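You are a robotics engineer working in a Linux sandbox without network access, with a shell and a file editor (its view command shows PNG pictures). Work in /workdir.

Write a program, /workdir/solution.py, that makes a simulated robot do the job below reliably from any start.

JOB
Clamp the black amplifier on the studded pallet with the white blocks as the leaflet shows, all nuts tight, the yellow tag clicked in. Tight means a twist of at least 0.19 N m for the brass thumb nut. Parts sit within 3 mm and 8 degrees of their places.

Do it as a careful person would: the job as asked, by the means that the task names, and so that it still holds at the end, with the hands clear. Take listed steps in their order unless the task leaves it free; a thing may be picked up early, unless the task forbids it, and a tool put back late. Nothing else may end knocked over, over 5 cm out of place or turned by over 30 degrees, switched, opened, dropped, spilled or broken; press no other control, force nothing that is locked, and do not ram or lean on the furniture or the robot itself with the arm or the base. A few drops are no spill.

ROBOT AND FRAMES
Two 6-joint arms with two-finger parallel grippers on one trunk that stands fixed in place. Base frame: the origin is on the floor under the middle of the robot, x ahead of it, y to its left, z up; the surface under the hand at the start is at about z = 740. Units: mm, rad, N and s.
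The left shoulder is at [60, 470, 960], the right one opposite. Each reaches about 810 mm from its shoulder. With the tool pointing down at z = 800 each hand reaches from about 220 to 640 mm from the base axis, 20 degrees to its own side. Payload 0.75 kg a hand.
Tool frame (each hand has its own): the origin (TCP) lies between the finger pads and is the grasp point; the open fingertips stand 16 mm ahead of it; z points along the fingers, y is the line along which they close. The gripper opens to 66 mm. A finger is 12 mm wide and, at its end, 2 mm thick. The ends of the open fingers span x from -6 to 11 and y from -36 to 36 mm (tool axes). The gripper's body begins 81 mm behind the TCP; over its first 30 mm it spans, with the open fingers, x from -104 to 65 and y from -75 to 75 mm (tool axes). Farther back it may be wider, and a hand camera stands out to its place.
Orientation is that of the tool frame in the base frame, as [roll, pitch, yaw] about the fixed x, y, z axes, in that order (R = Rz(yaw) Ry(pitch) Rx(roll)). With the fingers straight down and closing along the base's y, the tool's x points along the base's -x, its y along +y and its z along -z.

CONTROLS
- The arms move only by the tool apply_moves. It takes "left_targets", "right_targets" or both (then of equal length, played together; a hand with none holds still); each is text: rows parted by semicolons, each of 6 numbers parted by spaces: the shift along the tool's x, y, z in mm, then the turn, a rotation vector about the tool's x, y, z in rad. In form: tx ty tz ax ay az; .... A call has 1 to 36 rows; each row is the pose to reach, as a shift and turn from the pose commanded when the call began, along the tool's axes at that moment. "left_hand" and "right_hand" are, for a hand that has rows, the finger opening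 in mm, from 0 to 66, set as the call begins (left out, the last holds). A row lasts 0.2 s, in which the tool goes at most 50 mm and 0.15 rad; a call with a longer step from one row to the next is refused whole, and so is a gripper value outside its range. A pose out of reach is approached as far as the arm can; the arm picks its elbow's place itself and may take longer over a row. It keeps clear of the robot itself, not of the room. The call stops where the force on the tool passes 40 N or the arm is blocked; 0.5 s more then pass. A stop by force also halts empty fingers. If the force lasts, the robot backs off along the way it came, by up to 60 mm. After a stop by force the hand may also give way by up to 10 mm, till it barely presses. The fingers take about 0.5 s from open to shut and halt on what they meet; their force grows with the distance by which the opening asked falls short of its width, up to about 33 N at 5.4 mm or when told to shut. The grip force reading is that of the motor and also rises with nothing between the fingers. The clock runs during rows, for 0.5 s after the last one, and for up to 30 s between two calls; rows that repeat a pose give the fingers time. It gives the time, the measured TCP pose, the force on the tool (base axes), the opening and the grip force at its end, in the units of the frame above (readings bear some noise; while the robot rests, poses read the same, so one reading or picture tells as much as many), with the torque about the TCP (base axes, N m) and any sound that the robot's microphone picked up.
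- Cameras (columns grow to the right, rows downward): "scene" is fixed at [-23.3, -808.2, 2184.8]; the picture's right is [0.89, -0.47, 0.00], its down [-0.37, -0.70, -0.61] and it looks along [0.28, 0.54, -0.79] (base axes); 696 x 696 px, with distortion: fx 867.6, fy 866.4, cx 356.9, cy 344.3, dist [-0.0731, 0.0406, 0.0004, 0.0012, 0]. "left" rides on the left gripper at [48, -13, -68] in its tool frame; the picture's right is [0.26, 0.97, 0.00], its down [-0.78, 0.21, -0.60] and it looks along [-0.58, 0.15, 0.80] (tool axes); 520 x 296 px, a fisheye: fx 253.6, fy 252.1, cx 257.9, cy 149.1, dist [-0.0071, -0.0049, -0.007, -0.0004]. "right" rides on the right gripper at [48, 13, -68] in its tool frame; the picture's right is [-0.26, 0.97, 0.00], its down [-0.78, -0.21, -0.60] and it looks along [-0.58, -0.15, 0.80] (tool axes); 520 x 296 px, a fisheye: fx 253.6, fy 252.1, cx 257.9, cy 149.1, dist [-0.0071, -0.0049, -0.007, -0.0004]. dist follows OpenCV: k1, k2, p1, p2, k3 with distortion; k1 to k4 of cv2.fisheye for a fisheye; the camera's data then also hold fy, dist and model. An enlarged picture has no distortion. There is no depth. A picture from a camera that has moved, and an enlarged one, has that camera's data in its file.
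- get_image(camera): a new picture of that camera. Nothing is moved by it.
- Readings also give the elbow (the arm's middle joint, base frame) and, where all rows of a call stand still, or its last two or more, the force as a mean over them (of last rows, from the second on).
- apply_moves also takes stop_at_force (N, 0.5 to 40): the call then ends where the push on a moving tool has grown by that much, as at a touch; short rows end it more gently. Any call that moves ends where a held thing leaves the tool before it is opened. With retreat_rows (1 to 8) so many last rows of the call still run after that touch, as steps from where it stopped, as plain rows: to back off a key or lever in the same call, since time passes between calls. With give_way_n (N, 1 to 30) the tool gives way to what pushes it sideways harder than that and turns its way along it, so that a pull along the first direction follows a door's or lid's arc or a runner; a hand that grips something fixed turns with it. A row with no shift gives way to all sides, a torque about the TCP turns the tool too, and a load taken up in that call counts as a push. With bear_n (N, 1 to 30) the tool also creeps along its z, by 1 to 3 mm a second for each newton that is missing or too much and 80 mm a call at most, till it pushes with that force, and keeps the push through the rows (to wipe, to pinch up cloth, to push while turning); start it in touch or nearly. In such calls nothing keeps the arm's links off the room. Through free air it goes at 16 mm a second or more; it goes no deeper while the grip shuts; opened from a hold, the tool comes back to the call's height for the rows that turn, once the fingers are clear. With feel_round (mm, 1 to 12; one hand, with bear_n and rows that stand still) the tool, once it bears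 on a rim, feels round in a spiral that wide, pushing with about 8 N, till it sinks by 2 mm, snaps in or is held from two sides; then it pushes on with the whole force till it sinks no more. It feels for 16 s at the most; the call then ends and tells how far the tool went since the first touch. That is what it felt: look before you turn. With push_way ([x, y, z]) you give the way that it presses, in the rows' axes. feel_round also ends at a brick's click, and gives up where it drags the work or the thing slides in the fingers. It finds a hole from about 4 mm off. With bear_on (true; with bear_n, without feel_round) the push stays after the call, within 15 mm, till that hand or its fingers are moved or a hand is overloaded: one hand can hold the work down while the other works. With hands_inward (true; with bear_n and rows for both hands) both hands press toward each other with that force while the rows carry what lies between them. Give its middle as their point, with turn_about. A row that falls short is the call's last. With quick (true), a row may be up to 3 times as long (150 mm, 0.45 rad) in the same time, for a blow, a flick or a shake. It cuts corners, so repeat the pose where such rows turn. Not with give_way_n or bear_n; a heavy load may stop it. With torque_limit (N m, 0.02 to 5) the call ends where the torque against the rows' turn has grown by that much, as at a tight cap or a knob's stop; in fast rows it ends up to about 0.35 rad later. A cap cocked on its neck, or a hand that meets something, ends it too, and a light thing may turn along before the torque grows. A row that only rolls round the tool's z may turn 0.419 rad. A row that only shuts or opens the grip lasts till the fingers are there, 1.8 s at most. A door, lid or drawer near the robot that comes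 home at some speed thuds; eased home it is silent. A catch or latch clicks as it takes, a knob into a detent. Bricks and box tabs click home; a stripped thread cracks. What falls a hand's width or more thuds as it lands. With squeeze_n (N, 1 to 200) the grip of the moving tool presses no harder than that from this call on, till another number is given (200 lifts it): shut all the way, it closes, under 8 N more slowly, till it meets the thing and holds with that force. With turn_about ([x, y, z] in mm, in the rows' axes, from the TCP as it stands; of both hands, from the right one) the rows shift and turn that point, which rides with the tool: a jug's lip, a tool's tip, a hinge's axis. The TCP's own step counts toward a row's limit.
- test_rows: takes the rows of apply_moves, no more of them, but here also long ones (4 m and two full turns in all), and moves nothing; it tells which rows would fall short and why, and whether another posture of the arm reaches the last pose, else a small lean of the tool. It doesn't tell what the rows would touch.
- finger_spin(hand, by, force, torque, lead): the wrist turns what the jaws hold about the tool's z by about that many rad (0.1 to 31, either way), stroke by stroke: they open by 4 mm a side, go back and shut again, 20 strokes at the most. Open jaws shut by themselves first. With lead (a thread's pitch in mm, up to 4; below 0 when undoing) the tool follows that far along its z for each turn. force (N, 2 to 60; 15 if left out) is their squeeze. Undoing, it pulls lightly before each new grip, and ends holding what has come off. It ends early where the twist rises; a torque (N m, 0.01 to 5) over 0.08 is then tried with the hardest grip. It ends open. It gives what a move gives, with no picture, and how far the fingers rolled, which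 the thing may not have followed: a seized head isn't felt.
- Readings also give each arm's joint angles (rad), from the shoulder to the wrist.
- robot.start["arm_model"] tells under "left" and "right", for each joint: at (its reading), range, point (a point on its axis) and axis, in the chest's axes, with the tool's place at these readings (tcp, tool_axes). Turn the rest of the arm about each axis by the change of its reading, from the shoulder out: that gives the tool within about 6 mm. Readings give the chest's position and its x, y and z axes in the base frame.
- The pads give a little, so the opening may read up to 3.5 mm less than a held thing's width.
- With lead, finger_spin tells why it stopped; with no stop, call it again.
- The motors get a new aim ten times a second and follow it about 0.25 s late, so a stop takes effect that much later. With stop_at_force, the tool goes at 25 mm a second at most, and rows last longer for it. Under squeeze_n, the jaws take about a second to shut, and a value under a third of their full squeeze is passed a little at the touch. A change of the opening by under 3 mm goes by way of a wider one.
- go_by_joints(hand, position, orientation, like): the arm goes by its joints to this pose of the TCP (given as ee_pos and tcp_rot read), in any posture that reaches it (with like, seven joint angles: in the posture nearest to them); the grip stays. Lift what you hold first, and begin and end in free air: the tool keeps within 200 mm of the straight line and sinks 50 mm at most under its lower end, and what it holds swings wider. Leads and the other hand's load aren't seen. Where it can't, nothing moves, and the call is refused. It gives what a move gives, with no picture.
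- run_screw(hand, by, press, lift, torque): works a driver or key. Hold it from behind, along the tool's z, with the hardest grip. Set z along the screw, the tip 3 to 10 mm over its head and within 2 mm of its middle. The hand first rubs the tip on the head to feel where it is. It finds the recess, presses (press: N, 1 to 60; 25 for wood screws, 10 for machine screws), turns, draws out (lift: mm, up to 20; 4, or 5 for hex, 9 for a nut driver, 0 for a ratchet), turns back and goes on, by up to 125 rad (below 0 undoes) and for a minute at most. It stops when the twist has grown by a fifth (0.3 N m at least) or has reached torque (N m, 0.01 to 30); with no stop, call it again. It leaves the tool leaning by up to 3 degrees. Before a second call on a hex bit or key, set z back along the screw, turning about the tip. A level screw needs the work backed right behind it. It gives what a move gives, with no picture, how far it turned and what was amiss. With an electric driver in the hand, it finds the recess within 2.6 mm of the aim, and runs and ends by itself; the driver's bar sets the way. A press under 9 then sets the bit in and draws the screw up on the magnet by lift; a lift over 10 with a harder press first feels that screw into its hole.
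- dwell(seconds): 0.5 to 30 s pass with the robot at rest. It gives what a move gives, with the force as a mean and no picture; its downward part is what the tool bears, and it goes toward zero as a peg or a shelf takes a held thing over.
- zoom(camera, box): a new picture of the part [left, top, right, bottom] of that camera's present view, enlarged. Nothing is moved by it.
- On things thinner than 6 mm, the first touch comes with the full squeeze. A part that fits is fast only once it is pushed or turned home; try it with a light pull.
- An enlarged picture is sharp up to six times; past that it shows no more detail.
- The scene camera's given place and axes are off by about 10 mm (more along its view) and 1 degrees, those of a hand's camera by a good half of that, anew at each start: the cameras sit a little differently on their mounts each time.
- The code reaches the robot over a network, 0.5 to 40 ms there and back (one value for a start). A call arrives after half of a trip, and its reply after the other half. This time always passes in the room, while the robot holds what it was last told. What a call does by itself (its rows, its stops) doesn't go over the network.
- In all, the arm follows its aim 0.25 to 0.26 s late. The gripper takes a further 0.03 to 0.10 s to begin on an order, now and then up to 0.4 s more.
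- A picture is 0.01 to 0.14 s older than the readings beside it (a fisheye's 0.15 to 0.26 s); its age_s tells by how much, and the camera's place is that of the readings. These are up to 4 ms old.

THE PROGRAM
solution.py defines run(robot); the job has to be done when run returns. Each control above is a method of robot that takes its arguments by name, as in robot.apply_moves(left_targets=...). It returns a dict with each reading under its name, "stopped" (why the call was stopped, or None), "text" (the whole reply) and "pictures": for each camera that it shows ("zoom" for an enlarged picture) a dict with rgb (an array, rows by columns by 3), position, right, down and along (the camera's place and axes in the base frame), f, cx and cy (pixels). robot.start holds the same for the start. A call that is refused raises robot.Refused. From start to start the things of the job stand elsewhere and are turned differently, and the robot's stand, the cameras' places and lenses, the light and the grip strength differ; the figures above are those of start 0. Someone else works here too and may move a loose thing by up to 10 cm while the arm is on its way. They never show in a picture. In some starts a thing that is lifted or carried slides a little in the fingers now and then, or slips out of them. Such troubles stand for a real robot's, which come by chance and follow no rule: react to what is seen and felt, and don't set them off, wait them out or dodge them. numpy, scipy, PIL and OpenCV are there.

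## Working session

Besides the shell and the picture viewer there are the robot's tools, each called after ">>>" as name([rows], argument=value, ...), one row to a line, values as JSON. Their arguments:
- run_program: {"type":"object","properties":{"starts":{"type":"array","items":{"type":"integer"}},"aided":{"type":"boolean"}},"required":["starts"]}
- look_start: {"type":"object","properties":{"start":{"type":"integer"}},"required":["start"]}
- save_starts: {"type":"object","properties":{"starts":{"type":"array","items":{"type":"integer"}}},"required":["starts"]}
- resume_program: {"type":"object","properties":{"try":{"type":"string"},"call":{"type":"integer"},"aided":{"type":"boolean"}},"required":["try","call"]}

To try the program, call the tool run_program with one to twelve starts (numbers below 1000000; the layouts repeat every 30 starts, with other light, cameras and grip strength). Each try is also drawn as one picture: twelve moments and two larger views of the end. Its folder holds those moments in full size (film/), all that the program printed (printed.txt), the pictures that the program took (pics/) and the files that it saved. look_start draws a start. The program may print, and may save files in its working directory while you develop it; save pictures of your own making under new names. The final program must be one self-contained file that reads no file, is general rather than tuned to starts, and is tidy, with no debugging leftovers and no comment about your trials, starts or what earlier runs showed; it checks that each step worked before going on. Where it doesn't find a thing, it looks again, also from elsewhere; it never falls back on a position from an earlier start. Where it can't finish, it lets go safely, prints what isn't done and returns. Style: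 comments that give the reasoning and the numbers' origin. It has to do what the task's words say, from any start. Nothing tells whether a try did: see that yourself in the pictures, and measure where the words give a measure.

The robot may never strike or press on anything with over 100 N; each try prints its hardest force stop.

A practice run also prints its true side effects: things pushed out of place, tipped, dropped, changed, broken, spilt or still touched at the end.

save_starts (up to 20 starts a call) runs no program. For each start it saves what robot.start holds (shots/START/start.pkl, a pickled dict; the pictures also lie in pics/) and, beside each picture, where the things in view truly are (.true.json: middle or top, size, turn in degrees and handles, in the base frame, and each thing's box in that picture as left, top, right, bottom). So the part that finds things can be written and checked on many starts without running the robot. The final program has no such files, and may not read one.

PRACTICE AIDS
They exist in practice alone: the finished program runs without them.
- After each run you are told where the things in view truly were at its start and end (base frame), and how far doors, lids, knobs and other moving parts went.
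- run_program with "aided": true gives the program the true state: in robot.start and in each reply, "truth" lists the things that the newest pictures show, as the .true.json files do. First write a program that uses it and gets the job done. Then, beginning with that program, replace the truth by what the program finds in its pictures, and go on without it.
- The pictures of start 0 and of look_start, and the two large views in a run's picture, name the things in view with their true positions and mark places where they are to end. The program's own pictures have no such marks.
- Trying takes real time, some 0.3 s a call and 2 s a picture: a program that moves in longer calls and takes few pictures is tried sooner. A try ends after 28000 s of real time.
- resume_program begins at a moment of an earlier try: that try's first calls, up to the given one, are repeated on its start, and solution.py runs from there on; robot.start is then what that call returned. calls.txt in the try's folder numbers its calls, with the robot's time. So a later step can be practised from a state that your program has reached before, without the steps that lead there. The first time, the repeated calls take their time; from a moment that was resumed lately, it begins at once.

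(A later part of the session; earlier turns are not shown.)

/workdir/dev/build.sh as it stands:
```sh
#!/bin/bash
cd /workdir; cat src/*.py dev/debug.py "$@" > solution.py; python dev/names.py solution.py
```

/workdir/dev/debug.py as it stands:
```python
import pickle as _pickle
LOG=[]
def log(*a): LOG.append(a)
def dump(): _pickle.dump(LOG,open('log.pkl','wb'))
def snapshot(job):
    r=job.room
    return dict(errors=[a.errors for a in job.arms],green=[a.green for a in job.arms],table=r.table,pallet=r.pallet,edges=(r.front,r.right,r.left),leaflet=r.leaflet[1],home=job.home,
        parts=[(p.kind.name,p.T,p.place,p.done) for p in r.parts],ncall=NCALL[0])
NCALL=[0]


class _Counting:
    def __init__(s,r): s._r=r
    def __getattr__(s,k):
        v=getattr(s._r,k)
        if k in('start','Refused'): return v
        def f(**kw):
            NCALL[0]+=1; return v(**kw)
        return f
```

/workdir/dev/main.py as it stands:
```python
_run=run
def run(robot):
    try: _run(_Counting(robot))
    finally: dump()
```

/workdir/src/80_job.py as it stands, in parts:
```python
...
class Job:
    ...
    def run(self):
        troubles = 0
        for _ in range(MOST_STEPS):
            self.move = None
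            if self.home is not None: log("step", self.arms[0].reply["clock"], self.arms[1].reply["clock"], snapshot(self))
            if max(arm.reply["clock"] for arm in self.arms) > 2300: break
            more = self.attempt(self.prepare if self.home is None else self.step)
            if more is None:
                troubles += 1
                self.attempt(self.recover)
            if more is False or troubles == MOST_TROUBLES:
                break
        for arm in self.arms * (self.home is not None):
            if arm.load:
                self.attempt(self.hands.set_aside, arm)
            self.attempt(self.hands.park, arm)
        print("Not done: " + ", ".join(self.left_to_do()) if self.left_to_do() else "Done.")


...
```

>>> run_program(starts=[66,70,71,73,76,82], aided=true)

```text
start 66: the program ran to its end; ended at 40 s after 18 calls; force stops 0; side effects: none; picture: runs/026_start66/film.png
truly, at the start (base frame, mm): studded pallet middle [437.0, 56.0, 762.0], turned -89.0 degrees; blue rest middle [367.0, 352.0, 749.0], turned -59.0 degrees; blue rest middle [713.0, 351.0, 749.0], turned -113.0 degrees; black amplifier middle [547.0, 312.0, 754.0], turned -96.0 degrees; white clamp block middle [317.0, -151.0, 749.0], turned -34.0 degrees; white clamp block middle [404.0, -172.0, 749.0], turned -2.0 degrees; white clamp block middle [481.0, -225.0, 749.0], turned -175.0 degrees; white clamp block middle [448.0, -280.0, 749.0], turned -21.0 degrees; brass thumb nut middle [632.0, -9.0, 754.0], turned 109.0 degrees; brass thumb nut middle [303.0, -295.0, 754.0], turned -126.0 degrees; brass thumb nut middle [539.0, -127.0, 754.0], turned -130.0 degrees; brass thumb nut middle [591.0, -177.0, 754.0], turned -75.0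 degrees; yellow code tag middle [634.0, 135.0, 748.0], turned -111.0 degrees
truly, at the end (base frame, mm): studded pallet middle [391.0, 74.0, 762.0], turned -85.0 degrees; blue rest middle [367.0, 352.0, 749.0], turned -59.0 degrees; blue rest middle [713.0, 351.0, 749.0], turned -113.0 degrees; black amplifier middle [547.0, 312.0, 754.0], turned -96.0 degrees; white clamp block middle [404.0, -172.0, 749.0], turned -2.0 degrees; white clamp block middle [481.0, -225.0, 749.0], turned -175.0 degrees; white clamp block middle [448.0, -280.0, 749.0], turned -21.0 degrees; brass thumb nut middle [632.0, -9.0, 754.0], turned 109.0 degrees; brass thumb nut middle [303.0, -295.0, 754.0], turned -126.0 degrees; brass thumb nut middle [539.0, -127.0, 754.0], turned -130.0 degrees; brass thumb nut middle [591.0, -177.0, 754.0], turned -75.0 degrees; yellow code tag middle [634.0, 135.0, 748.0], turned -111.0 degrees
023_start66
[-45.7  18.4] 3.6 563.0

start 70: the program ran to its end; ended at 38 s after 17 calls; force stops 0; side effects: none; picture: runs/026_start70/film.png
truly, at the start (base frame, mm): studded pallet middle [414.0, 46.0, 762.0], turned -86.0 degrees; blue rest middle [618.0, 148.0, 749.0], turned 133.0 degrees; blue rest middle [346.0, 299.0, 749.0], turned -7.0 degrees; black amplifier middle [574.0, 328.0, 754.0], turned 57.0 degrees; white clamp block middle [484.0, -254.0, 749.0], turned -142.0 degrees; white clamp block middle [406.0, -271.0, 749.0], turned 125.0 degrees; white clamp block middle [650.0, -228.0, 749.0], turned -100.0 degrees; white clamp block middle [324.0, -221.0, 749.0], turned -22.0 degrees; brass thumb nut middle [558.0, -198.0, 754.0], turned -111.0 degrees; brass thumb nut middle [586.0, -267.0, 754.0],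 turned -172.0 degrees; brass thumb nut middle [627.0, 42.0, 754.0], turned 45.0 degrees; brass thumb nut middle [630.0, -121.0, 754.0], turned 123.0 degrees; yellow code tag middle [421.0, 301.0, 748.0], turned 8.0 degrees
truly, at the end (base frame, mm): studded pallet middle [379.0, 82.0, 762.0], turned -87.0 degrees; blue rest middle [618.0, 148.0, 749.0], turned 133.0 degrees; blue rest middle [346.0, 299.0, 749.0], turned -7.0 degrees; black amplifier middle [574.0, 328.0, 754.0], turned 57.0 degrees; white clamp block middle [484.0, -254.0, 749.0], turned -142.0 degrees; white clamp block middle [406.0, -271.0, 749.0], turned 125.0 degrees; white clamp block middle [650.0, -228.0, 749.0], turned -100.0 degrees; white clamp block middle [324.0, -221.0, 749.0], turned -22.0 degrees; brass thumb nut middle [558.0, -198.0, 754.0], turned -111.0 degrees; brass thumb nut middle [586.0, -267.0, 754.0], turned -172.0 degrees; brass thumb nut middle [627.0, 42.0, 754.0], turned 45.0 degrees; brass thumb nut middle [630.0, -121.0, 754.0], turned 123.0 degrees; yellow code tag middle [421.0, 301.0, 748.0], turned 8.0 degrees
023_start70
[-34.6  35.8] -1.0 564.0

start 71: the program ran to its end; ended at 125 s after 63 calls; force stops 0; side effects: none; picture: runs/026_start71/film.png
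truly, at the start (base frame, mm): studded pallet middle [498.0, -11.0, 762.0], turned -91.0 degrees; blue rest middle [364.0, 263.0, 749.0], turned 34.0 degrees; blue rest middle [444.0, 197.0, 749.0], turned 154.0 degrees; black amplifier middle [570.0, 239.0, 754.0], turned -107.0 degrees; white clamp block middle [386.0, -242.0, 749.0], turned 164.0 degrees; white clamp block middle [686.0, -176.0, 749.0], turned -104.0 degrees; white clamp block middle [602.0, -214.0, 749.0], turned -57.0 degrees; white clamp block middle [513.0, -233.0, 749.0], turned -138.0 degrees; brass thumb nut middle [682.0, -106.0, 754.0], turned 2.0 degrees; brass thumb nut middle [564.0, -333.0, 754.0], turned -165.0 degrees; brass thumb nut middle [455.0, -215.0, 754.0], turned 13.0 degrees; brass thumb nut middle [369.0, -369.0, 754.0], turned -153.0 degrees; yellow code tag middle [449.0, 317.0, 748.0], turned -41.0 degrees
truly, at the end (base frame, mm): studded pallet middle [376.0, -2.0, 762.0], turned -93.0 degrees; blue rest middle [364.0, 263.0, 749.0], turned 34.0 degrees; blue rest middle [444.0, 197.0, 749.0], turned 154.0 degrees; black amplifier middle [570.0, 239.0, 754.0], turned -107.0 degrees; white clamp block middle [386.0, -242.0, 749.0], turned 164.0 degrees; white clamp block middle [686.0, -176.0, 749.0], turned -104.0 degrees; white clamp block middle [602.0, -214.0, 749.0], turned -57.0 degrees; white clamp block middle [513.0, -233.0, 749.0], turned -138.0 degrees; brass thumb nut middle [682.0, -106.0, 754.0], turned 2.0 degrees; brass thumb nut middle [564.0, -333.0, 754.0], turned -165.0 degrees; brass thumb nut middle [455.0, -215.0, 754.0], turned 13.0 degrees; brass thumb nut middle [369.0, -369.0, 754.0], turned -153.0 degrees; yellow code tag middle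 [449.0, 317.0, 748.0], turned -41.0 degrees
023_start71
[-32.7 -11.8] -2.6 635.0
[-35.5  21.8] 0.7 601.0
[-38.7 -21.3] -1.9 583.0
[-14.8  19.7] -2.7 561.0

start 73: the program ran to its end; ended at 192 s after 96 calls; force stops 0; side effects: none; picture: runs/026_start73/film.png
truly, at the start (base frame, mm): studded pallet middle [511.0, -9.0, 762.0], turned 83.0 degrees; blue rest middle [310.0, 322.0, 749.0], turned -160.0 degrees; blue rest middle [317.0, 147.0, 749.0], turned -13.0 degrees; black amplifier middle [493.0, 275.0, 754.0], turned 154.0 degrees; white clamp block middle [304.0, -126.0, 749.0], turned -11.0 degrees; white clamp block middle [344.0, -334.0, 749.0], turned -17.0 degrees; white clamp block middle [553.0, -338.0, 749.0], turned -179.0 degrees; white clamp block middle [371.0, -265.0, 749.0], turned 46.0 degrees; brass thumb nut middle [471.0, -218.0, 754.0], turned -14.0 degrees; brass thumb nut middle [561.0, -290.0, 754.0], turned 62.0 degrees; brass thumb nut middle [503.0, -276.0, 754.0], turned -6.0 degrees; brass thumb nut middle [560.0, -224.0, 754.0], turned 46.0 degrees; yellow code tag middle [677.0, 252.0, 748.0], turned 31.0 degrees; leaflet middle [800.0, -98.0, 873.0], turned -90.0 degrees
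truly, at the end (base frame, mm): studded pallet middle [379.0, 23.0, 762.0], turned 81.0 degrees; blue rest middle [310.0, 322.0, 749.0], turned -160.0 degrees; blue rest middle [362.0, 235.0, 749.0], turned 60.0 degrees; black amplifier middle [493.0, 275.0, 754.0], turned 154.0 degrees; white clamp block middle [437.0, -259.0, 749.0], turned -61.0 degrees; white clamp block middle [344.0, -334.0, 749.0], turned -17.0 degrees; white clamp block middle [553.0, -338.0, 749.0], turned -179.0 degrees; white clamp block middle [371.0, -265.0, 749.0], turned 46.0 degrees; brass thumb nut middle [471.0, -218.0, 754.0], turned -14.0 degrees; brass thumb nut middle [561.0, -290.0, 754.0], turned 62.0 degrees; brass thumb nut middle [503.0, -276.0, 754.0], turned -6.0 degrees; brass thumb nut middle [560.0, -224.0, 754.0], turned 46.0 degrees; yellow code tag middle [677.0, 252.0, 748.0], turned 31.0 degrees
023_start73
[0. 0.] 0.0 675.0
[0. 0.] 0.0 675.0
[-35.9  -1. ] -3.7 653.0
[-41.6  26.4] 0.6 600.0
[-40.7 -10.6] -2.6 584.0
[-15.2  16.7] -2.3 564.0

start 76: the program ran to its end; ended at 218 s after 113 calls; force stops 0; side effects: none; picture: runs/026_start76/film.png
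truly, at the start (base frame, mm): studded pallet middle [523.0, 12.0, 762.0], turned -89.0 degrees; blue rest middle [350.0, 220.0, 749.0], turned 178.0 degrees; blue rest middle [331.0, 58.0, 749.0], turned 132.0 degrees; black amplifier middle [459.0, 310.0, 754.0], turned 78.0 degrees; white clamp block middle [320.0, -123.0, 749.0], turned 116.0 degrees; white clamp block middle [567.0, -275.0, 749.0], turned -65.0 degrees; white clamp block middle [578.0, -198.0, 749.0], turned -13.0 degrees; white clamp block middle [642.0, -234.0, 749.0], turned 35.0 degrees; brass thumb nut middle [514.0, -251.0, 754.0], turned -130.0 degrees; brass thumb nut middle [480.0, -193.0, 754.0], turned -178.0 degrees; brass thumb nut middle [292.0, -65.0, 754.0], turned -84.0 degrees; brass thumb nut middle [351.0, -254.0, 754.0], turned 25.0 degrees; yellow code tag middle [638.0, 330.0, 748.0], turned 119.0 degrees; leaflet middle [802.0, 90.0, 873.0], turned -96.0 degrees
truly, at the end (base frame, mm): studded pallet middle [389.0, 0.0, 762.0], turned -88.0 degrees; blue rest middle [350.0, 220.0, 749.0], turned 178.0 degrees; blue rest middle [541.0, 225.0, 749.0], turned -120.0 degrees; black amplifier middle [459.0, 310.0, 754.0], turned 78.0 degrees; white clamp block middle [437.0, -239.0, 749.0], turned 120.0 degrees; white clamp block middle [567.0, -275.0, 749.0], turned -65.0 degrees; white clamp block middle [578.0, -198.0, 749.0], turned -13.0 degrees; white clamp block middle [642.0, -234.0, 749.0], turned 35.0 degrees; brass thumb nut middle [514.0, -251.0, 754.0], turned -130.0 degrees; brass thumb nut middle [480.0, -193.0, 754.0], turned -178.0 degrees; yellow code tag middle [638.0, 330.0, 748.0], turned 119.0 degrees
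023_start76
[0. 0.] 0.0 679.0
[0. 0.] 0.0 679.0
[0. 0.] 0.0 679.0
[-39.7   5.4] 4.2 659.0
[-43.8 -25.8] 1.5 606.0
[-24.7  -9.6] -0.3 593.0
[-26.8  18.7] 0.9 577.0

start 82: the program ran to its end; ended at 158 s after 87 calls; force stops 0; side effects: none; picture: runs/026_start82/film.png
truly, at the start (base frame, mm): studded pallet middle [488.0, 32.0, 762.0], turned -178.0 degrees; blue rest middle [324.0, 368.0, 749.0], turned 127.0 degrees; blue rest middle [370.0, 279.0, 749.0], turned -38.0 degrees; black amplifier middle [533.0, 269.0, 754.0], turned -152.0 degrees; white clamp block middle [297.0, -150.0, 749.0], turned -76.0 degrees; white clamp block middle [332.0, -213.0, 749.0], turned -42.0 degrees; white clamp block middle [431.0, -184.0, 749.0], turned -90.0 degrees; white clamp block middle [304.0, -44.0, 749.0], turned -86.0 degrees; brass thumb nut middle [439.0, -243.0, 754.0], turned -98.0 degrees; brass thumb nut middle [572.0, -149.0, 754.0], turned -107.0 degrees; brass thumb nut middle [364.0, -270.0, 754.0], turned -2.0 degrees; brass thumb nut middle [489.0, -210.0, 754.0], turned -21.0 degrees; yellow code tag middle [679.0, 272.0, 748.0], turned 136.0 degrees
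truly, at the end (base frame, mm): studded pallet middle [392.0, -11.0, 762.0], turned -178.0 degrees; blue rest middle [324.0, 368.0, 749.0], turned 127.0 degrees; blue rest middle [370.0, 279.0, 749.0], turned -38.0 degrees; black amplifier middle [533.0, 269.0, 754.0], turned -152.0 degrees; white clamp block middle [560.0, -239.0, 749.0], turned -60.0 degrees; white clamp block middle [332.0, -213.0, 749.0], turned -42.0 degrees; white clamp block middle [431.0, -184.0, 749.0], turned -90.0 degrees; white clamp block middle [410.0, 211.0, 749.0], turned -30.0 degrees; brass thumb nut middle [439.0, -243.0, 754.0], turned -98.0 degrees; brass thumb nut middle [572.0, -149.0, 754.0], turned -107.0 degrees; brass thumb nut middle [364.0, -270.0, 754.0], turned -2.0 degrees; brass thumb nut middle [489.0, -210.0, 754.0], turned -21.0 degrees; yellow code tag middle [679.0, 272.0, 748.0], turned 136.0 degrees
023_start82
[0. 0.] 0.0 659.0
[-38.8  10.8] 3.7 643.0
[0. 0.] 3.7 643.0
[-30.7 -33.7] 1.8 595.0
[-26.3 -19.9] -0.3 572.0
```

```bash
cd /workdir; sed -i 's/> 2300: break/> 3000: break/' src/80_job.py; dev/build.sh dev/main.py
```

```text
(no output)
```

>>> run_program(starts=[94,96,99,100,101,102,103,104,106,109,112,115], aided=true)

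```text
start 94: the program ran to its end; ended at 1477 s after 779 calls; force stops 0; side effects: none; picture: runs/027_start94/film.png
truly, at the start (base frame, mm): studded pallet middle [431.0, -106.0, 762.0], turned -1.0 degrees; blue rest middle [482.0, 231.0, 749.0], turned -20.0 degrees; blue rest middle [371.0, 117.0, 749.0], turned 89.0 degrees; black amplifier middle [519.0, 112.0, 754.0], turned -167.0 degrees; white clamp block middle [620.0, -335.0, 749.0], turned -179.0 degrees; white clamp block middle [360.0, -395.0, 749.0], turned -73.0 degrees; white clamp block middle [422.0, -289.0, 749.0], turned 2.0 degrees; white clamp block middle [352.0, -311.0, 749.0], turned -76.0 degrees; brass thumb nut middle [545.0, -363.0, 754.0], turned 15.0 degrees; brass thumb nut middle [419.0, -369.0, 754.0], turned -138.0 degrees; brass thumb nut middle [618.0, -238.0, 754.0], turned 129.0 degrees; brass thumb nut middle [427.0, -424.0, 754.0], turned 24.0 degrees; yellow code tag middle [572.0, 208.0, 748.0], turned -130.0 degrees; box of nitrile gloves middle [671.0, -670.0, 1064.0], turned -90.0 degrees
truly, at the end (base frame, mm): studded pallet middle [413.0, -119.0, 762.0], turned -2.0 degrees; blue rest middle [339.0, -116.0, 761.0], turned 178.0 degrees; blue rest middle [475.0, -121.0, 761.0], turned -2.0 degrees; black amplifier middle [406.0, -118.0, 775.0], turned -2.0 degrees; white clamp block middle [366.0, -73.0, 761.0], turned 178.0 degrees; white clamp block middle [363.0, -161.0, 761.0], turned -2.0 degrees; white clamp block middle [450.0, -77.0, 761.0], turned 178.0 degrees; white clamp block middle [447.0, -164.0, 761.0], turned -2.0 degrees; brass thumb nut middle [366.0, -68.0, 784.0], turned 24.0 degrees; brass thumb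 nut middle [363.0, -166.0, 784.0], turned -127.0 degrees; brass thumb nut middle [447.0, -169.0, 784.0], turned 120.0 degrees; brass thumb nut middle [450.0, -71.0, 784.0], turned -27.0 degrees; yellow code tag middle [512.0, -200.0, 760.0], turned -88.0 degrees
Done.

start 96: the program ran to its end; ended at 1658 s after 872 calls; force stops 0; side effects: none; picture: runs/027_start96/film.png
truly, at the start (base frame, mm): studded pallet middle [437.0, 56.0, 762.0], turned -89.0 degrees; blue rest middle [367.0, 352.0, 749.0], turned -59.0 degrees; blue rest middle [713.0, 351.0, 749.0], turned -113.0 degrees; black amplifier middle [547.0, 312.0, 754.0], turned -96.0 degrees; white clamp block middle [317.0, -151.0, 749.0], turned -34.0 degrees; white clamp block middle [404.0, -172.0, 749.0], turned -2.0 degrees; white clamp block middle [481.0, -225.0, 749.0], turned -175.0 degrees; white clamp block middle [448.0, -280.0, 749.0], turned -21.0 degrees; brass thumb nut middle [303.0, -295.0, 754.0], turned -126.0 degrees; brass thumb nut middle [539.0, -127.0, 754.0], turned -130.0 degrees; brass thumb nut middle [591.0, -177.0, 754.0], turned -75.0 degrees; yellow code tag middle [634.0, 135.0, 748.0], turned -111.0 degrees
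truly, at the end (base frame, mm): studded pallet middle [426.0, 54.0, 762.0], turned -85.0 degrees; blue rest middle [431.0, -7.0, 761.0], turned -85.0 degrees; blue rest middle [420.0, 129.0, 761.0], turned 94.0 degrees; black amplifier middle [425.0, 60.0, 775.0], turned -85.0 degrees; white clamp block middle [385.0, 16.0, 761.0], turned -85.0 degrees; white clamp block middle [465.0, 106.0, 761.0], turned 95.0 degrees; white clamp block middle [378.0, 99.0, 761.0], turned -85.0 degrees; white clamp block middle [472.0, 23.0, 761.0], turned 94.0 degrees; brass thumb nut middle [470.0, 107.0, 784.0], turned -98.0 degrees; brass thumb nut middle [380.0, 15.0, 784.0], turned -172.0 degrees; brass thumb nut middle [478.0, 24.0, 784.0], turned -139.0 degrees; brass thumb nut middle [372.0, 99.0, 784.0], turned -60.0 degrees; yellow code tag middle [357.0, -53.0, 760.0], turned -151.0 degrees
Trouble: a blue rest isn't where it was
Done.

start 99: the program ran to its end; ended at 1711 s after 900 calls; force stops 0; side effects: none; picture: runs/027_start99/film.png
truly, at the start (base frame, mm): studded pallet middle [438.0, 87.0, 762.0], turned -88.0 degrees; blue rest middle [303.0, 400.0, 749.0], turned -178.0 degrees; blue rest middle [643.0, 266.0, 749.0], turned -171.0 degrees; black amplifier middle [446.0, 351.0, 754.0], turned 61.0 degrees; white clamp block middle [348.0, -201.0, 749.0], turned -87.0 degrees; white clamp block middle [519.0, -243.0, 749.0], turned -121.0 degrees; white clamp block middle [489.0, -104.0, 749.0], turned -76.0 degrees; white clamp block middle [579.0, -176.0, 749.0], turned -72.0 degrees; brass thumb nut middle [294.0, -219.0, 754.0], turned 7.0 degrees; brass thumb nut middle [661.0, -229.0, 754.0], turned -46.0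 degrees; brass thumb nut middle [560.0, -95.0, 754.0], turned 2.0 degrees; brass thumb nut middle [634.0, 16.0, 754.0], turned 97.0 degrees; yellow code tag middle [622.0, 128.0, 748.0], turned 58.0 degrees
truly, at the end (base frame, mm): studded pallet middle [435.0, 91.0, 762.0], turned -88.0 degrees; blue rest middle [432.0, 166.0, 761.0], turned 92.0 degrees; blue rest middle [437.0, 30.0, 761.0], turned -88.0 degrees; black amplifier middle [435.0, 97.0, 775.0], turned -88.0 degrees; white clamp block middle [392.0, 55.0, 761.0], turned -89.0 degrees; white clamp block middle [389.0, 138.0, 761.0], turned -88.0 degrees; white clamp block middle [476.0, 141.0, 761.0], turned 92.0 degrees; white clamp block middle [479.0, 57.0, 761.0], turned 92.0 degrees; brass thumb nut middle [384.0, 138.0, 784.0], turned 19.0 degrees; brass thumb nut middle [485.0, 58.0, 784.0], turned 11.0 degrees; brass thumb nut middle [387.0, 54.0, 784.0], turned 5.0 degrees; brass thumb nut middle [482.0, 142.0, 784.0], turned -98.0 degrees; yellow code tag middle [360.0, -12.0, 760.0], turned 14.0 degrees
Trouble: a blue rest isn't where it was
Trouble: the white block doesn't go into its place
Done.

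start 100: the program ran to its end; ended at 1901 s after 990 calls; force stops 0; side effects: none; picture: runs/027_start100/film.png
truly, at the start (base frame, mm): studded pallet middle [414.0, 46.0, 762.0], turned -86.0 degrees; blue rest middle [618.0, 148.0, 749.0], turned 133.0 degrees; blue rest middle [346.0, 299.0, 749.0], turned -7.0 degrees; black amplifier middle [574.0, 328.0, 754.0], turned 57.0 degrees; white clamp block middle [484.0, -254.0, 749.0], turned -142.0 degrees; white clamp block middle [406.0, -271.0, 749.0], turned 125.0 degrees; white clamp block middle [650.0, -228.0, 749.0], turned -100.0 degrees; white clamp block middle [324.0, -221.0, 749.0], turned -22.0 degrees; brass thumb nut middle [558.0, -198.0, 754.0], turned -111.0 degrees; brass thumb nut middle [586.0, -267.0, 754.0], turned -172.0 degrees; brass thumb nut middle [627.0, 42.0, 754.0], turned 45.0 degrees; brass thumb nut middle [630.0, -121.0, 754.0], turned 123.0 degrees; yellow code tag middle [421.0, 301.0, 748.0], turned 8.0 degrees; fuse tray middle [631.0, -740.0, 1058.0], turned -90.0 degrees; box of nitrile gloves middle [671.0, -520.0, 1064.0], turned -90.0 degrees; green circuit board middle [651.0, -979.0, 1078.0], turned 90.0 degrees
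truly, at the end (base frame, mm): studded pallet middle [407.0, 49.0, 762.0], turned -87.0 degrees; blue rest middle [410.0, -12.0, 761.0], turned -87.0 degrees; blue rest middle [403.0, 124.0, 761.0], turned 92.0 degrees; black amplifier middle [407.0, 55.0, 775.0], turned -87.0 degrees; white clamp block middle [361.0, 95.0, 761.0], turned -87.0 degrees; white clamp block middle [448.0, 100.0, 761.0], turned 93.0 degrees; white clamp block middle [453.0, 16.0, 761.0], turned 94.0 degrees; white clamp block middle [365.0, 11.0, 761.0], turned -87.0 degrees; brass thumb nut middle [360.0, 11.0, 784.0], turned -93.0 degrees; brass thumb nut middle [458.0, 17.0, 784.0], turned 172.0 degrees; brass thumb nut middle [454.0, 101.0, 784.0], turned -47.0 degrees; brass thumb nut middle [355.0, 95.0, 784.0], turned 136.0 degrees; yellow code tag middle [335.0, -56.0, 760.0], turned -19.0 degrees
Trouble: there is no room to put the blue rest down
Trouble: a white block isn't where it was
Trouble: no way is found to move a white block
Trouble: a white block isn't where it was
Trouble: a thumb nut isn't where it was
Done.

start 101: the program ran to its end; ended at 1676 s after 921 calls; force stops 0; side effects: none; picture: runs/027_start101/film.png
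truly, at the start (base frame, mm): studded pallet middle [498.0, -11.0, 762.0], turned -91.0 degrees; blue rest middle [364.0, 263.0, 749.0], turned 34.0 degrees; blue rest middle [444.0, 197.0, 749.0], turned 154.0 degrees; black amplifier middle [570.0, 239.0, 754.0], turned -107.0 degrees; white clamp block middle [386.0, -242.0, 749.0], turned 164.0 degrees; white clamp block middle [686.0, -176.0, 749.0], turned -104.0 degrees; white clamp block middle [602.0, -214.0, 749.0], turned -57.0 degrees; white clamp block middle [513.0, -233.0, 749.0], turned -138.0 degrees; brass thumb nut middle [682.0, -106.0, 754.0], turned 2.0 degrees; brass thumb nut middle [564.0, -333.0, 754.0], turned -165.0 degrees; brass thumb nut middle [455.0, -215.0, 754.0], turned 13.0 degrees; brass thumb nut middle [369.0, -369.0, 754.0], turned -153.0 degrees; yellow code tag middle [449.0, 317.0, 748.0], turned -41.0 degrees
truly, at the end (base frame, mm): studded pallet middle [477.0, 6.0, 762.0], turned -90.0 degrees; blue rest middle [476.0, 81.0, 761.0], turned 91.0 degrees; blue rest middle [477.0, -55.0, 761.0], turned -90.0 degrees; black amplifier middle [477.0, 13.0, 775.0], turned -89.0 degrees; white clamp block middle [521.0, -29.0, 761.0], turned 89.0 degrees; white clamp block middle [433.0, 55.0, 761.0], turned -90.0 degrees; white clamp block middle [433.0, -29.0, 761.0], turned -90.0 degrees; white clamp block middle [520.0, 56.0, 761.0], turned 90.0 degrees; brass thumb nut middle [526.0, 55.0, 784.0], turned 14.0 degrees; brass thumb nut middle [427.0, 55.0, 784.0], turned 115.0 degrees; brass thumb nut middle [427.0, -29.0, 784.0], turned 26.0 degrees; brass thumb nut middle [526.0, -29.0, 784.0], turned -137.0 degrees; yellow code tag middle [399.0, -95.0, 760.0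], turned -145.0 degrees
Trouble: a white block isn't where it was
Done.

start 102: the program ran to its end; ended at 1932 s after 1000 calls; force stops 0; side effects: none; picture: runs/027_start102/film.png
truly, at the start (base frame, mm): studded pallet middle [364.0, 98.0, 762.0], turned 95.0 degrees; blue rest middle [321.0, 326.0, 749.0], turned 169.0 degrees; blue rest middle [594.0, 66.0, 749.0], turned -174.0 degrees; black amplifier middle [514.0, 330.0, 754.0], turned 173.0 degrees; white clamp block middle [533.0, -356.0, 749.0], turned -51.0 degrees; white clamp block middle [308.0, -325.0, 749.0], turned 73.0 degrees; white clamp block middle [571.0, -127.0, 749.0], turned -103.0 degrees; white clamp block middle [469.0, -164.0, 749.0], turned -110.0 degrees; brass thumb nut middle [484.0, -288.0, 754.0], turned 132.0 degrees; brass thumb nut middle [451.0, -235.0, 754.0], turned 147.0 degrees; brass thumb nut middle [315.0, -239.0, 754.0], turned -20.0 degrees; brass thumb nut middle [544.0, -248.0, 754.0], turned -142.0 degrees; yellow code tag middle [669.0, 255.0, 748.0], turned 43.0 degrees
truly, at the end (base frame, mm): studded pallet middle [353.0, 110.0, 762.0], turned 93.0 degrees; blue rest middle [358.0, 35.0, 761.0], turned -87.0 degrees; blue rest middle [350.0, 172.0, 761.0], turned 93.0 degrees; black amplifier middle [354.0, 103.0, 775.0], turned 93.0 degrees; white clamp block middle [400.0, 64.0, 761.0], turned 93.0 degrees; white clamp block middle [395.0, 147.0, 761.0], turned 93.0 degrees; white clamp block middle [308.0, 143.0, 761.0], turned -86.0 degrees; white clamp block middle [313.0, 59.0, 761.0], turned -87.0 degrees; brass thumb nut middle [302.0, 143.0, 784.0], turned 176.0 degrees; brass thumb nut middle [405.0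, 64.0, 784.0], turned 145.0 degrees; brass thumb nut middle [400.0, 148.0, 784.0], turned -49.0 degrees; brass thumb nut middle [307.0, 59.0, 784.0], turned -71.0 degrees; yellow code tag middle [425.0, 216.0, 760.0], turned 18.0 degrees; box of nitrile gloves middle [621.0, -570.0, 1064.0], turned -90.0 degrees
Trouble: there is no room to put the blue rest down
Trouble: a white block isn't where it was
Trouble: the right arm was stopped: stopped in row 14 (right hand): the held thing left the tool; the commanded pose is now the measured one
Trouble: the yellow tag doesn't go into its place
Done.

start 103: the program ran to its end; ended at 1486 s after 648 calls; force stops 0; side effects: none; picture: runs/027_start103/film.png
truly, at the start (base frame, mm): studded pallet middle [511.0, -9.0, 762.0], turned 83.0 degrees; blue rest middle [310.0, 322.0, 749.0], turned -160.0 degrees; blue rest middle [317.0, 147.0, 749.0], turned -13.0 degrees; black amplifier middle [493.0, 275.0, 754.0], turned 154.0 degrees; white clamp block middle [304.0, -126.0, 749.0], turned -11.0 degrees; white clamp block middle [344.0, -334.0, 749.0], turned -17.0 degrees; white clamp block middle [553.0, -338.0, 749.0], turned -179.0 degrees; white clamp block middle [371.0, -265.0, 749.0], turned 46.0 degrees; brass thumb nut middle [471.0, -218.0, 754.0], turned -14.0 degrees; brass thumb nut middle [561.0, -290.0, 754.0], turned 62.0 degrees; brass thumb nut middle [503.0, -276.0, 754.0], turned -6.0 degrees; brass thumb nut middle [560.0, -224.0, 754.0], turned 46.0 degrees; yellow code tag middle [677.0, 252.0, 748.0], turned 31.0 degrees; box of nitrile gloves middle [671.0, -570.0, 1064.0], turned -90.0 degrees
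truly, at the end (base frame, mm): studded pallet middle [390.0, 26.0, 762.0], turned 87.0 degrees; blue rest middle [305.0, 315.0, 749.0], turned -163.0 degrees; blue rest middle [340.0, 324.0, 755.0], turned 63.0 degrees; black amplifier middle [493.0, 275.0, 754.0], turned 154.0 degrees; white clamp block middle [436.0, -258.0, 749.0], turned -60.0 degrees; white clamp block middle [344.0, -334.0, 749.0], turned -17.0 degrees; white clamp block middle [553.0, -338.0, 749.0], turned -179.0 degrees; white clamp block middle [371.0, -265.0, 749.0], turned 46.0 degrees; brass thumb nut middle [471.0, -218.0, 754.0], turned -14.0 degrees; brass thumb nut middle [561.0, -290.0, 754.0], turned 62.0 degrees; brass thumb nut middle [503.0, -276.0, 754.0], turned -6.0 degrees; brass thumb nut middle [560.0, -224.0, 754.0], turned 46.0 degrees; yellow code tag middle [677.0, 252.0, 748.0], turned 31.0 degrees
Trouble: a blue rest isn't where it was
Trouble: no blue rest is found
Trouble: no blue rest is found
Trouble: no blue rest is found
Trouble: no blue rest is found
Trouble: no blue rest is found
Trouble: no blue rest is found
Trouble: no blue rest is found
Trouble: no blue rest is found
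Trouble: no blue rest is found
Not done: fitting a blue rest, fitting a blue rest, fitting a amplifier, fitting a white block, fitting a white block, fitting a white block, fitting a white block, fitting a thumb nut, fitting a thumb nut, fitting a thumb nut, fitting a thumb nut, fitting a yellow tag, sliding the pallet back

start 104: the program ran to its end; ended at 586 s after 268 calls; force stops 0; side effects: amp block1 is still touched; picture: runs/027_start104/film.png
truly, at the start (base frame, mm): studded pallet middle [414.0, -64.0, 762.0], turned -88.0 degrees; blue rest middle [491.0, 128.0, 749.0], turned -92.0 degrees; blue rest middle [353.0, 208.0, 749.0], turned -21.0 degrees; black amplifier middle [674.0, 179.0, 754.0], turned -173.0 degrees; white clamp block middle [573.0, -429.0, 749.0], turned -158.0 degrees; white clamp block middle [401.0, -426.0, 749.0], turned -99.0 degrees; white clamp block middle [656.0, -164.0, 749.0], turned 109.0 degrees; white clamp block middle [378.0, -337.0, 749.0], turned 101.0 degrees; brass thumb nut middle [486.0, -365.0, 754.0], turned 108.0 degrees; brass thumb nut middle [391.0, -260.0, 754.0], turned -113.0 degrees; brass thumb nut middle [544.0, -339.0, 754.0], turned -154.0 degrees; brass thumb nut middle [630.0, -17.0, 754.0], turned 3.0 degrees; yellow code tag middle [387.0, 126.0, 748.0], turned 19.0 degrees; leaflet middle [806.0, -187.0, 873.0], turned -95.0 degrees; box of nitrile gloves middle [671.0, -670.0, 1064.0], turned -90.0 degrees
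truly, at the end (base frame, mm): studded pallet middle [381.0, -93.0, 762.0], turned -89.0 degrees; blue rest middle [383.0, -154.0, 761.0], turned -89.0 degrees; blue rest middle [379.0, -18.0, 761.0], turned 93.0 degrees; black amplifier middle [381.0, -86.0, 775.0], turned -89.0 degrees; white clamp block middle [573.0, -429.0, 749.0], turned -158.0 degrees; white clamp block middle [223.0, -412.0, 999.0], turned -70.0 degrees; white clamp block middle [656.0, -164.0, 749.0], turned 109.0 degrees; white clamp block middle [425.0, -127.0, 761.0], turned 91.0 degrees; brass thumb nut middle [486.0, -365.0, 754.0], turned 108.0 degrees; brass thumb nut middle [391.0, -260.0, 754.0], turned -113.0 degrees; brass thumb nut middle [544.0, -339.0, 754.0], turned -154.0 degrees; brass thumb nut middle [630.0, -17.0, 754.0], turned 3.0 degrees; yellow code tag middle [387.0, 126.0, 748.0], turned 19.0 degrees
Trouble: the white block doesn't go into its place
Trouble: there is no place to put the white block down
Trouble: there is no place to put the white block down
Trouble: there is no place to put the white block down
Trouble: there is no place to put the white block down
Trouble: there is no place to put the white block down
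Trouble: there is no place to put the white block down
Trouble: there is no place to put the white block down
Trouble: there is no place to put the white block down
Trouble: there is no place to put the white block down
Trouble: there is no place to put the white block down
Not done: fitting a white block, fitting a white block, fitting a white block, fitting a thumb nut, fitting a thumb nut, fitting a thumb nut, fitting a thumb nut, fitting a yellow tag, sliding the pallet back

start 106: the program ran to its end; ended at 1997 s after 1063 calls; force stops 0; side effects: none; picture: runs/027_start106/film.png
truly, at the start (base frame, mm): studded pallet middle [523.0, 12.0, 762.0], turned -89.0 degrees; blue rest middle [350.0, 220.0, 749.0], turned 178.0 degrees; blue rest middle [331.0, 58.0, 749.0], turned 132.0 degrees; black amplifier middle [459.0, 310.0, 754.0], turned 78.0 degrees; white clamp block middle [320.0, -123.0, 749.0], turned 116.0 degrees; white clamp block middle [567.0, -275.0, 749.0], turned -65.0 degrees; white clamp block middle [578.0, -197.0, 749.0], turned -13.0 degrees; white clamp block middle [642.0, -233.0, 749.0], turned 35.0 degrees; brass thumb nut middle [514.0, -251.0, 754.0], turned -130.0 degrees; brass thumb nut middle [480.0, -193.0, 754.0], turned -178.0 degrees; brass thumb nut middle [292.0, -65.0, 754.0], turned -84.0 degrees; brass thumb nut middle [352.0, -254.0, 754.0], turned 26.0 degrees; yellow code tag middle [638.0, 330.0, 748.0], turned 119.0 degrees
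truly, at the end (base frame, mm): studded pallet middle [521.0, 16.0, 762.0], turned -93.0 degrees; blue rest middle [518.0, -46.0, 761.0], turned -93.0 degrees; blue rest middle [525.0, 91.0, 761.0], turned 87.0 degrees; black amplifier middle [522.0, 21.0, 775.0], turned -93.0 degrees; white clamp block middle [568.0, 62.0, 761.0], turned 86.0 degrees; white clamp block middle [476.0, -17.0, 761.0], turned -92.0 degrees; white clamp block middle [480.0, 66.0, 761.0], turned -94.0 degrees; white clamp block middle [563.0, -22.0, 761.0], turned 87.0 degrees; brass thumb nut middle [573.0, 62.0, 784.0], turned -102.0 degrees; brass thumb nut middle [470.0, -17.0, 784.0], turned -173.0 degrees; brass thumb nut middle [569.0, -22.0, 784.0], turned -171.0 degrees; brass thumb nut middle [475.0, 67.0, 784.0], turned -74.0 degrees; yellow code tag middle [438.0, -81.0, 760.0], turned 71.0 degrees
Trouble: a white block isn't where it was
Trouble: a white block isn't where it was
Done.

start 109: the program ran to its end; ended at 1603 s after 831 calls; force stops 0; side effects: none; picture: runs/027_start109/film.png
truly, at the start (base frame, mm): studded pallet middle [386.0, -52.0, 762.0], turned -93.0 degrees; blue rest middle [294.0, 177.0, 749.0], turned 101.0 degrees; blue rest middle [585.0, 12.0, 749.0], turned 49.0 degrees; black amplifier middle [478.0, 226.0, 754.0], turned 74.0 degrees; white clamp block middle [568.0, -290.0, 749.0], turned 126.0 degrees; white clamp block middle [381.0, -251.0, 749.0], turned -166.0 degrees; white clamp block middle [404.0, -364.0, 749.0], turned 97.0 degrees; white clamp block middle [511.0, -383.0, 749.0], turned 39.0 degrees; brass thumb nut middle [652.0, -309.0, 754.0], turned -64.0 degrees; brass thumb nut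 middle [477.0, -325.0, 754.0], turned -166.0 degrees; brass thumb nut middle [385.0, -306.0, 754.0], turned 55.0 degrees; brass thumb nut middle [578.0, -160.0, 754.0], turned -111.0 degrees; yellow code tag middle [598.0, -87.0, 748.0], turned 161.0 degrees
truly, at the end (base frame, mm): studded pallet middle [381.0, -56.0, 762.0], turned -92.0 degrees; blue rest middle [384.0, 19.0, 761.0], turned 88.0 degrees; blue rest middle [380.0, -118.0, 761.0], turned -92.0 degrees; black amplifier middle [382.0, -49.0, 775.0], turned -92.0 degrees; white clamp block middle [424.0, -93.0, 761.0], turned 88.0 degrees; white clamp block middle [426.0, -9.0, 761.0], turned 88.0 degrees; white clamp block middle [340.0, -6.0, 761.0], turned -92.0 degrees; white clamp block middle [336.0, -90.0, 761.0], turned -93.0 degrees; brass thumb nut middle [331.0, -90.0, 784.0], turned -58.0 degrees; brass thumb nut middle [429.0, -93.0, 784.0], turned -175.0 degrees; brass thumb nut middle [334.0, -6.0, 784.0], turned 62.0 degrees; brass thumb nut middle [432.0, -9.0, 784.0], turned -147.0 degrees; yellow code tag middle [300.0, -155.0, 760.0], turned -23.0 degrees; box of nitrile gloves middle [621.0, -620.0, 1064.0], turned -90.0 degrees
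Trouble: a white block isn't where it was
Done.

start 112: the program ran to its end; ended at 1800 s after 982 calls; force stops 0; side effects: none; picture: runs/027_start112/film.png
truly, at the start (base frame, mm): studded pallet middle [488.0, 32.0, 762.0], turned -178.0 degrees; blue rest middle [324.0, 368.0, 749.0], turned 127.0 degrees; blue rest middle [370.0, 279.0, 749.0], turned -38.0 degrees; black amplifier middle [533.0, 269.0, 754.0], turned -152.0 degrees; white clamp block middle [297.0, -150.0, 749.0], turned -76.0 degrees; white clamp block middle [332.0, -213.0, 749.0], turned -42.0 degrees; white clamp block middle [431.0, -184.0, 749.0], turned -90.0 degrees; white clamp block middle [304.0, -44.0, 749.0], turned -86.0 degrees; brass thumb nut middle [439.0, -243.0, 754.0], turned -98.0 degrees; brass thumb nut middle [572.0, -149.0, 754.0], turned -107.0 degrees; brass thumb nut middle [364.0, -270.0, 754.0], turned -2.0 degrees; brass thumb nut middle [489.0, -210.0, 754.0], turned -21.0 degrees; yellow code tag middle [679.0, 272.0, 748.0], turned 136.0 degrees
truly, at the end (base frame, mm): studded pallet middle [466.0, 17.0, 762.0], turned 170.0 degrees; blue rest middle [540.0, 4.0, 761.0], turned -10.0 degrees; blue rest middle [405.0, 28.0, 761.0], turned 170.0 degrees; black amplifier middle [473.0, 16.0, 775.0], turned 170.0 degrees; white clamp block middle [522.0, 51.0, 761.0], turned 170.0 degrees; white clamp block middle [506.0, -34.0, 761.0], turned -10.0 degrees; white clamp block middle [438.0, 66.0, 761.0], turned 170.0 degrees; white clamp block middle [423.0, -20.0, 761.0], turned -10.0 degrees; brass thumb nut middle [423.0, -25.0, 784.0], turned -106.0 degrees; brass thumb nut middle [439.0, 72.0, 784.0], turned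 -105.0 degrees; brass thumb nut middle [522.0, 57.0, 784.0], turned -1.0 degrees; brass thumb nut middle [505.0, -40.0, 784.0], turned -22.0 degrees; yellow code tag middle [379.0, 111.0, 760.0], turned -54.0 degrees
Done.

start 115: the program ran to its end; ended at 1554 s after 827 calls; force stops 0; side effects: none; picture: runs/027_start115/film.png
truly, at the start (base frame, mm): studded pallet middle [403.0, -17.0, 762.0], turned -90.0 degrees; blue rest middle [411.0, 246.0, 749.0], turned -83.0 degrees; blue rest middle [305.0, 213.0, 749.0], turned 116.0 degrees; black amplifier middle [587.0, 211.0, 754.0], turned 15.0 degrees; white clamp block middle [452.0, -337.0, 749.0], turned -85.0 degrees; white clamp block middle [542.0, -371.0, 749.0], turned -176.0 degrees; white clamp block middle [473.0, -404.0, 749.0], turned -103.0 degrees; white clamp block middle [622.0, -183.0, 749.0], turned 59.0 degrees; brass thumb nut middle [644.0, -84.0, 754.0], turned 72.0 degrees; brass thumb nut middle [732.0, -368.0, 754.0], turned -5.0 degrees; brass thumb nut middle [366.0, -213.0, 754.0], turned -122.0 degrees; brass thumb nut middle [393.0, -390.0, 754.0], turned -51.0 degrees; yellow code tag middle [476.0, 304.0, 748.0], turned 5.0 degrees
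truly, at the end (base frame, mm): studded pallet middle [374.0, -16.0, 762.0], turned -93.0 degrees; blue rest middle [371.0, -77.0, 761.0], turned -92.0 degrees; blue rest middle [377.0, 59.0, 761.0], turned 87.0 degrees; black amplifier middle [375.0, -9.0, 775.0], turned -92.0 degrees; white clamp block middle [329.0, -49.0, 761.0], turned -92.0 degrees; white clamp block middle [417.0, -53.0, 761.0], turned 87.0 degrees; white clamp block middle [420.0, 30.0, 761.0], turned 88.0 degrees; white clamp block middle [333.0, 35.0, 761.0], turned -94.0 degrees; brass thumb nut middle [323.0, -49.0, 784.0], turned 127.0 degrees; brass thumb nut middle [425.0, 30.0, 784.0], turned 53.0 degrees; brass thumb nut middle [327.0, 35.0, 784.0], turned -116.0 degrees; brass thumb nut middle [422.0, -54.0, 784.0], turned -42.0 degrees; yellow code tag middle [291.0, -114.0, 760.0], turned -72.0 degrees
Trouble: the left arm was stopped: stopped in row 5 (left hand): the held thing left the tool; the commanded pose is now the measured one
Done.
```

```bash
cd /workdir/dev; python an2.py 027_start104 | cut -c1-700 | head -30; python an2.py 027_start103 0 8| cut -c1-500; ls ../runs/027_start104
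```

```text
027_start104 
#0 t=237 c102 p52 
#1 t=262 c114 p54 rest l [349, 205]>[376, -20] ln0   <load 0.9 [0, -1, -1, 0, 0, 0]> entry=2.6(-1.2,-0.5) home=-0.3(-0.8,-0.4) FIT[-0.1, -0.3, -1.2]0d 0.93
#2 t=306 c136 p58 rest l [489, 125]>[285, 17] ln0 wait  <load 0.85 [0, 0, -2, 0, -1, 0]>
#3 t=334 c153 p62 rest r [284, 18]>[379, -156] ln0   <load 0.86 [1, 1, 0, 0, 0, 0]> entry=2.0(-0.0,0.1) home=-0.2(-0.4,-0.2) FIT[0.5, 0.4, -1.5]1d 0.96
#4 t=376 c176 p66 amplifier l [674, 178]>[549, 173] ln38 wait  <load 0.87 [0, 0, 1, 0, 0, 0]>
#5 t=425 c200 p70 amplifier l [549, 173]>[377, -88] ln15   <load 0.99 [-1, 0, 1, 0, 0, 0]> entry=5.2(0.1,-0.0) home=0.3(-0.5,0.4) FIT[0.1, 0.5, -0.0]0d 0.91
#6 t=470 c225 p74 block r [375, -340]>[422, -128] ln0   <load 0.98 [-1, 1, -1, 1, 0, 0]> entry=26.2(-0.3,-0.5) home=0.2(-0.1,0.0) FIT[-0.1, 0.0, -0.3]0d 0.96
#7 t=514 c247 p78 block r [397, -428]>[420, -44] ln0   route(-7) <load 0.79 [0, -2, 25, 48, 0, 0]>
  !! the white block doesn't go into its place
#8 t=539 c258 p81 
  !! there is no place to put the white block down
#9 t=543 c259 p81 
  !! there is no place to put the white block down
#10 t=548 c260 p81 
  !! there is no place to put the white block down
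#11 t=552 c261 p81 
  !! there is no place to put the white block down
#12 t=556 c262 p81 
  !! there is no place to put the white block down
#13 t=560 c263 p81 
  !! there is no place to put the white block down
#14 t=565 c264 p81 
  !! there is no place to put the white block down
#15 t=570 c265 p81 
  !! there is no place to put the white block down
#16 t=574 c266 p81 
  !! there is no place to put the white block down
  !! there is no place to put the white block down
027_start103 
#0 t=296 c124 p59 rest l [314, 143]>[329, 325] ln0   <load 0.9 [0, 0, 1, 0, 0, 0]>
#1 t=330 c143 p63 block r [304, -126]>[435, -259] ln0   <load 0.96 [1, -1, 0, 0, 0, 0]>
#2 t=368 c163 p67 
#3 t=392 c177 p69 
#4 t=421 c192 p71 
#5 t=440 c204 p73 rest l [338, 324]>[392, 86] ln2  
  !! a blue rest isn't where it was
#6 t=451 c210 p74 
#7 t=573 c259 p97 
  !! no blue rest is found
#8 t=675 c303 p118 
  !! no blue rest is found
calls.txt
film
film.png
log.pkl
pics
printed.txt
solution.py
```

View /workdir/runs/027_start104/film.png

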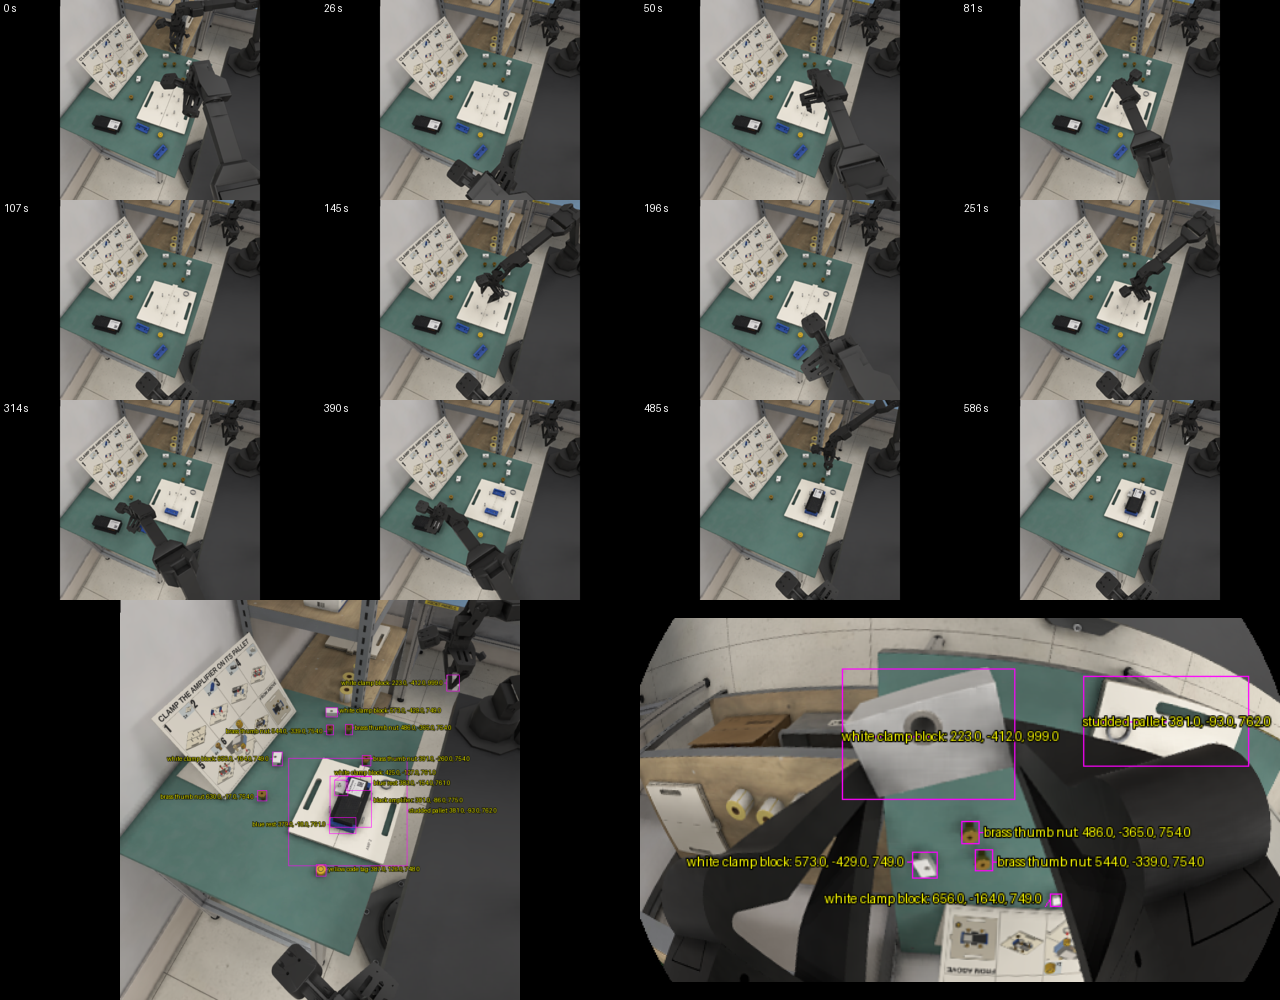

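```bash
cd /workdir/dev; python an.py pic 027_start104 78 79 80; python an.py 027_start104 7 7 | cut -c1-900; cat pl.py; python pl.py 027_start104 7 | cut -c1-220
```

```text
cal [410.8, -59.4, 752.2] 62 22

#7 t=514 call 247 parts 12 white block right [397.1, -428.1]->[420.4, -44.5] lean 0 last  route(-7,4) [78] nut0.00 nut0.00 blo0.69 [79] nut0.00 nut0.00 blo0.69 [80] blo0.61 blo0.61 blo0.62 blo0.59 blo0.66 blo0.79 blo0.49 blo0.76 <load 0.79 [0, -2, 25, 48, 0, 0]> pal0.63
  !! the white block doesn't go into its place
from an import *
def plays(r,st,a=0,b=999):
    L,d=getlog(r); step=-1; n=0
    for l in L:
        if l[0]=='step': step+=1; n=0
        if step!=st: continue
        if l[0]=='play':
            n+=1
            if a<=n<=b:
                s=l[1]; R=l[5]; t=[x for x in R['text'].split('\n') if not x.startswith(('left_','right_','chest','clock')) and 'joints allow' not in x]
                print(n,'t',R['clock'],'q',l[3],'e',((l[2]-l[3])*1e3).round().astype(int),R[s+'_ee_pos'],'F',R[s+'_wrist_force'],'w',R[s+'_gripper_width'],'j3',R[s+'_joint angles'][2],' '.join(t)[:200])
        elif l[0]=='lower' and a<=n<=b: print('   ',l[2],round(l[3],1),st6(l[4]))
if __name__=='__main__': plays(sys.argv[1],*[int(x) for x in sys.argv[2:]])
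1 t 520.5 q [0.12 0.28 2.09 0.01 0.75 0.34] e [-5 -5  0  1 -1 -5] [411.9, -428.0, 816.3] F [0.0, 0.6, 1.5] w 58.6 j3 0.0 
2 t 522.7 q [0.12 0.36 2.1  0.01 0.65 0.33] e [ 5 -5 -1 -3  1 -3] [412.3, -427.7, 785.7] F [1.9, 0.5, 1.0] w 58.6 j3 0.0 
3 t 524.6 q [0.12 0.43 2.11 0.01 0.59 0.33] e [ 5 -9  0 -5 -7 10] [410.1, -428.2, 761.2] F [-0.5, -0.7, 1.8] w 58.6 j3 0.0 
4 t 525.8 q [0.12 0.43 2.11 0.01 0.58 0.33] e [  6 -24   0  -6  -1  14] [412.0, -427.6, 761.4] F [3.7, 0.5, -3.0] w 58.6 j3 0.0 
5 t 527.3 q [0.12 0.43 2.11 0.   0.58 0.34] e [  6 -24  -1  -1  -1   7] [412.0, -428.1, 761.5] F [3.3, -0.4, 0.0] w 40.7 j3 0.0 
6 t 529.1 q [0.12 0.33 2.1  0.   0.69 0.34] e [  2 -25 -17   1   2  -2] [410.1, -428.3, 798.5] F [-1.5, 0.1, -3.7] w 40.7 j3 0.0 
7 t 535.8 q [0.85 0.91 0.92 0.   1.28 0.88] e [ 6 -6 -9  0  8  9] [434.6, -39.8, 821.3] F [1.3, 0.9, 1.4] w 40.7 j3 0.0 
8 t 538.8 q [0.85 0.91 0.92 0.   1.28 0.88] e [  6  -8 -11   0   8   9] [434.2, -40.3, 820.5] F [0.6, 0.6, 1.3] w 40.7 j3 0.0 
```

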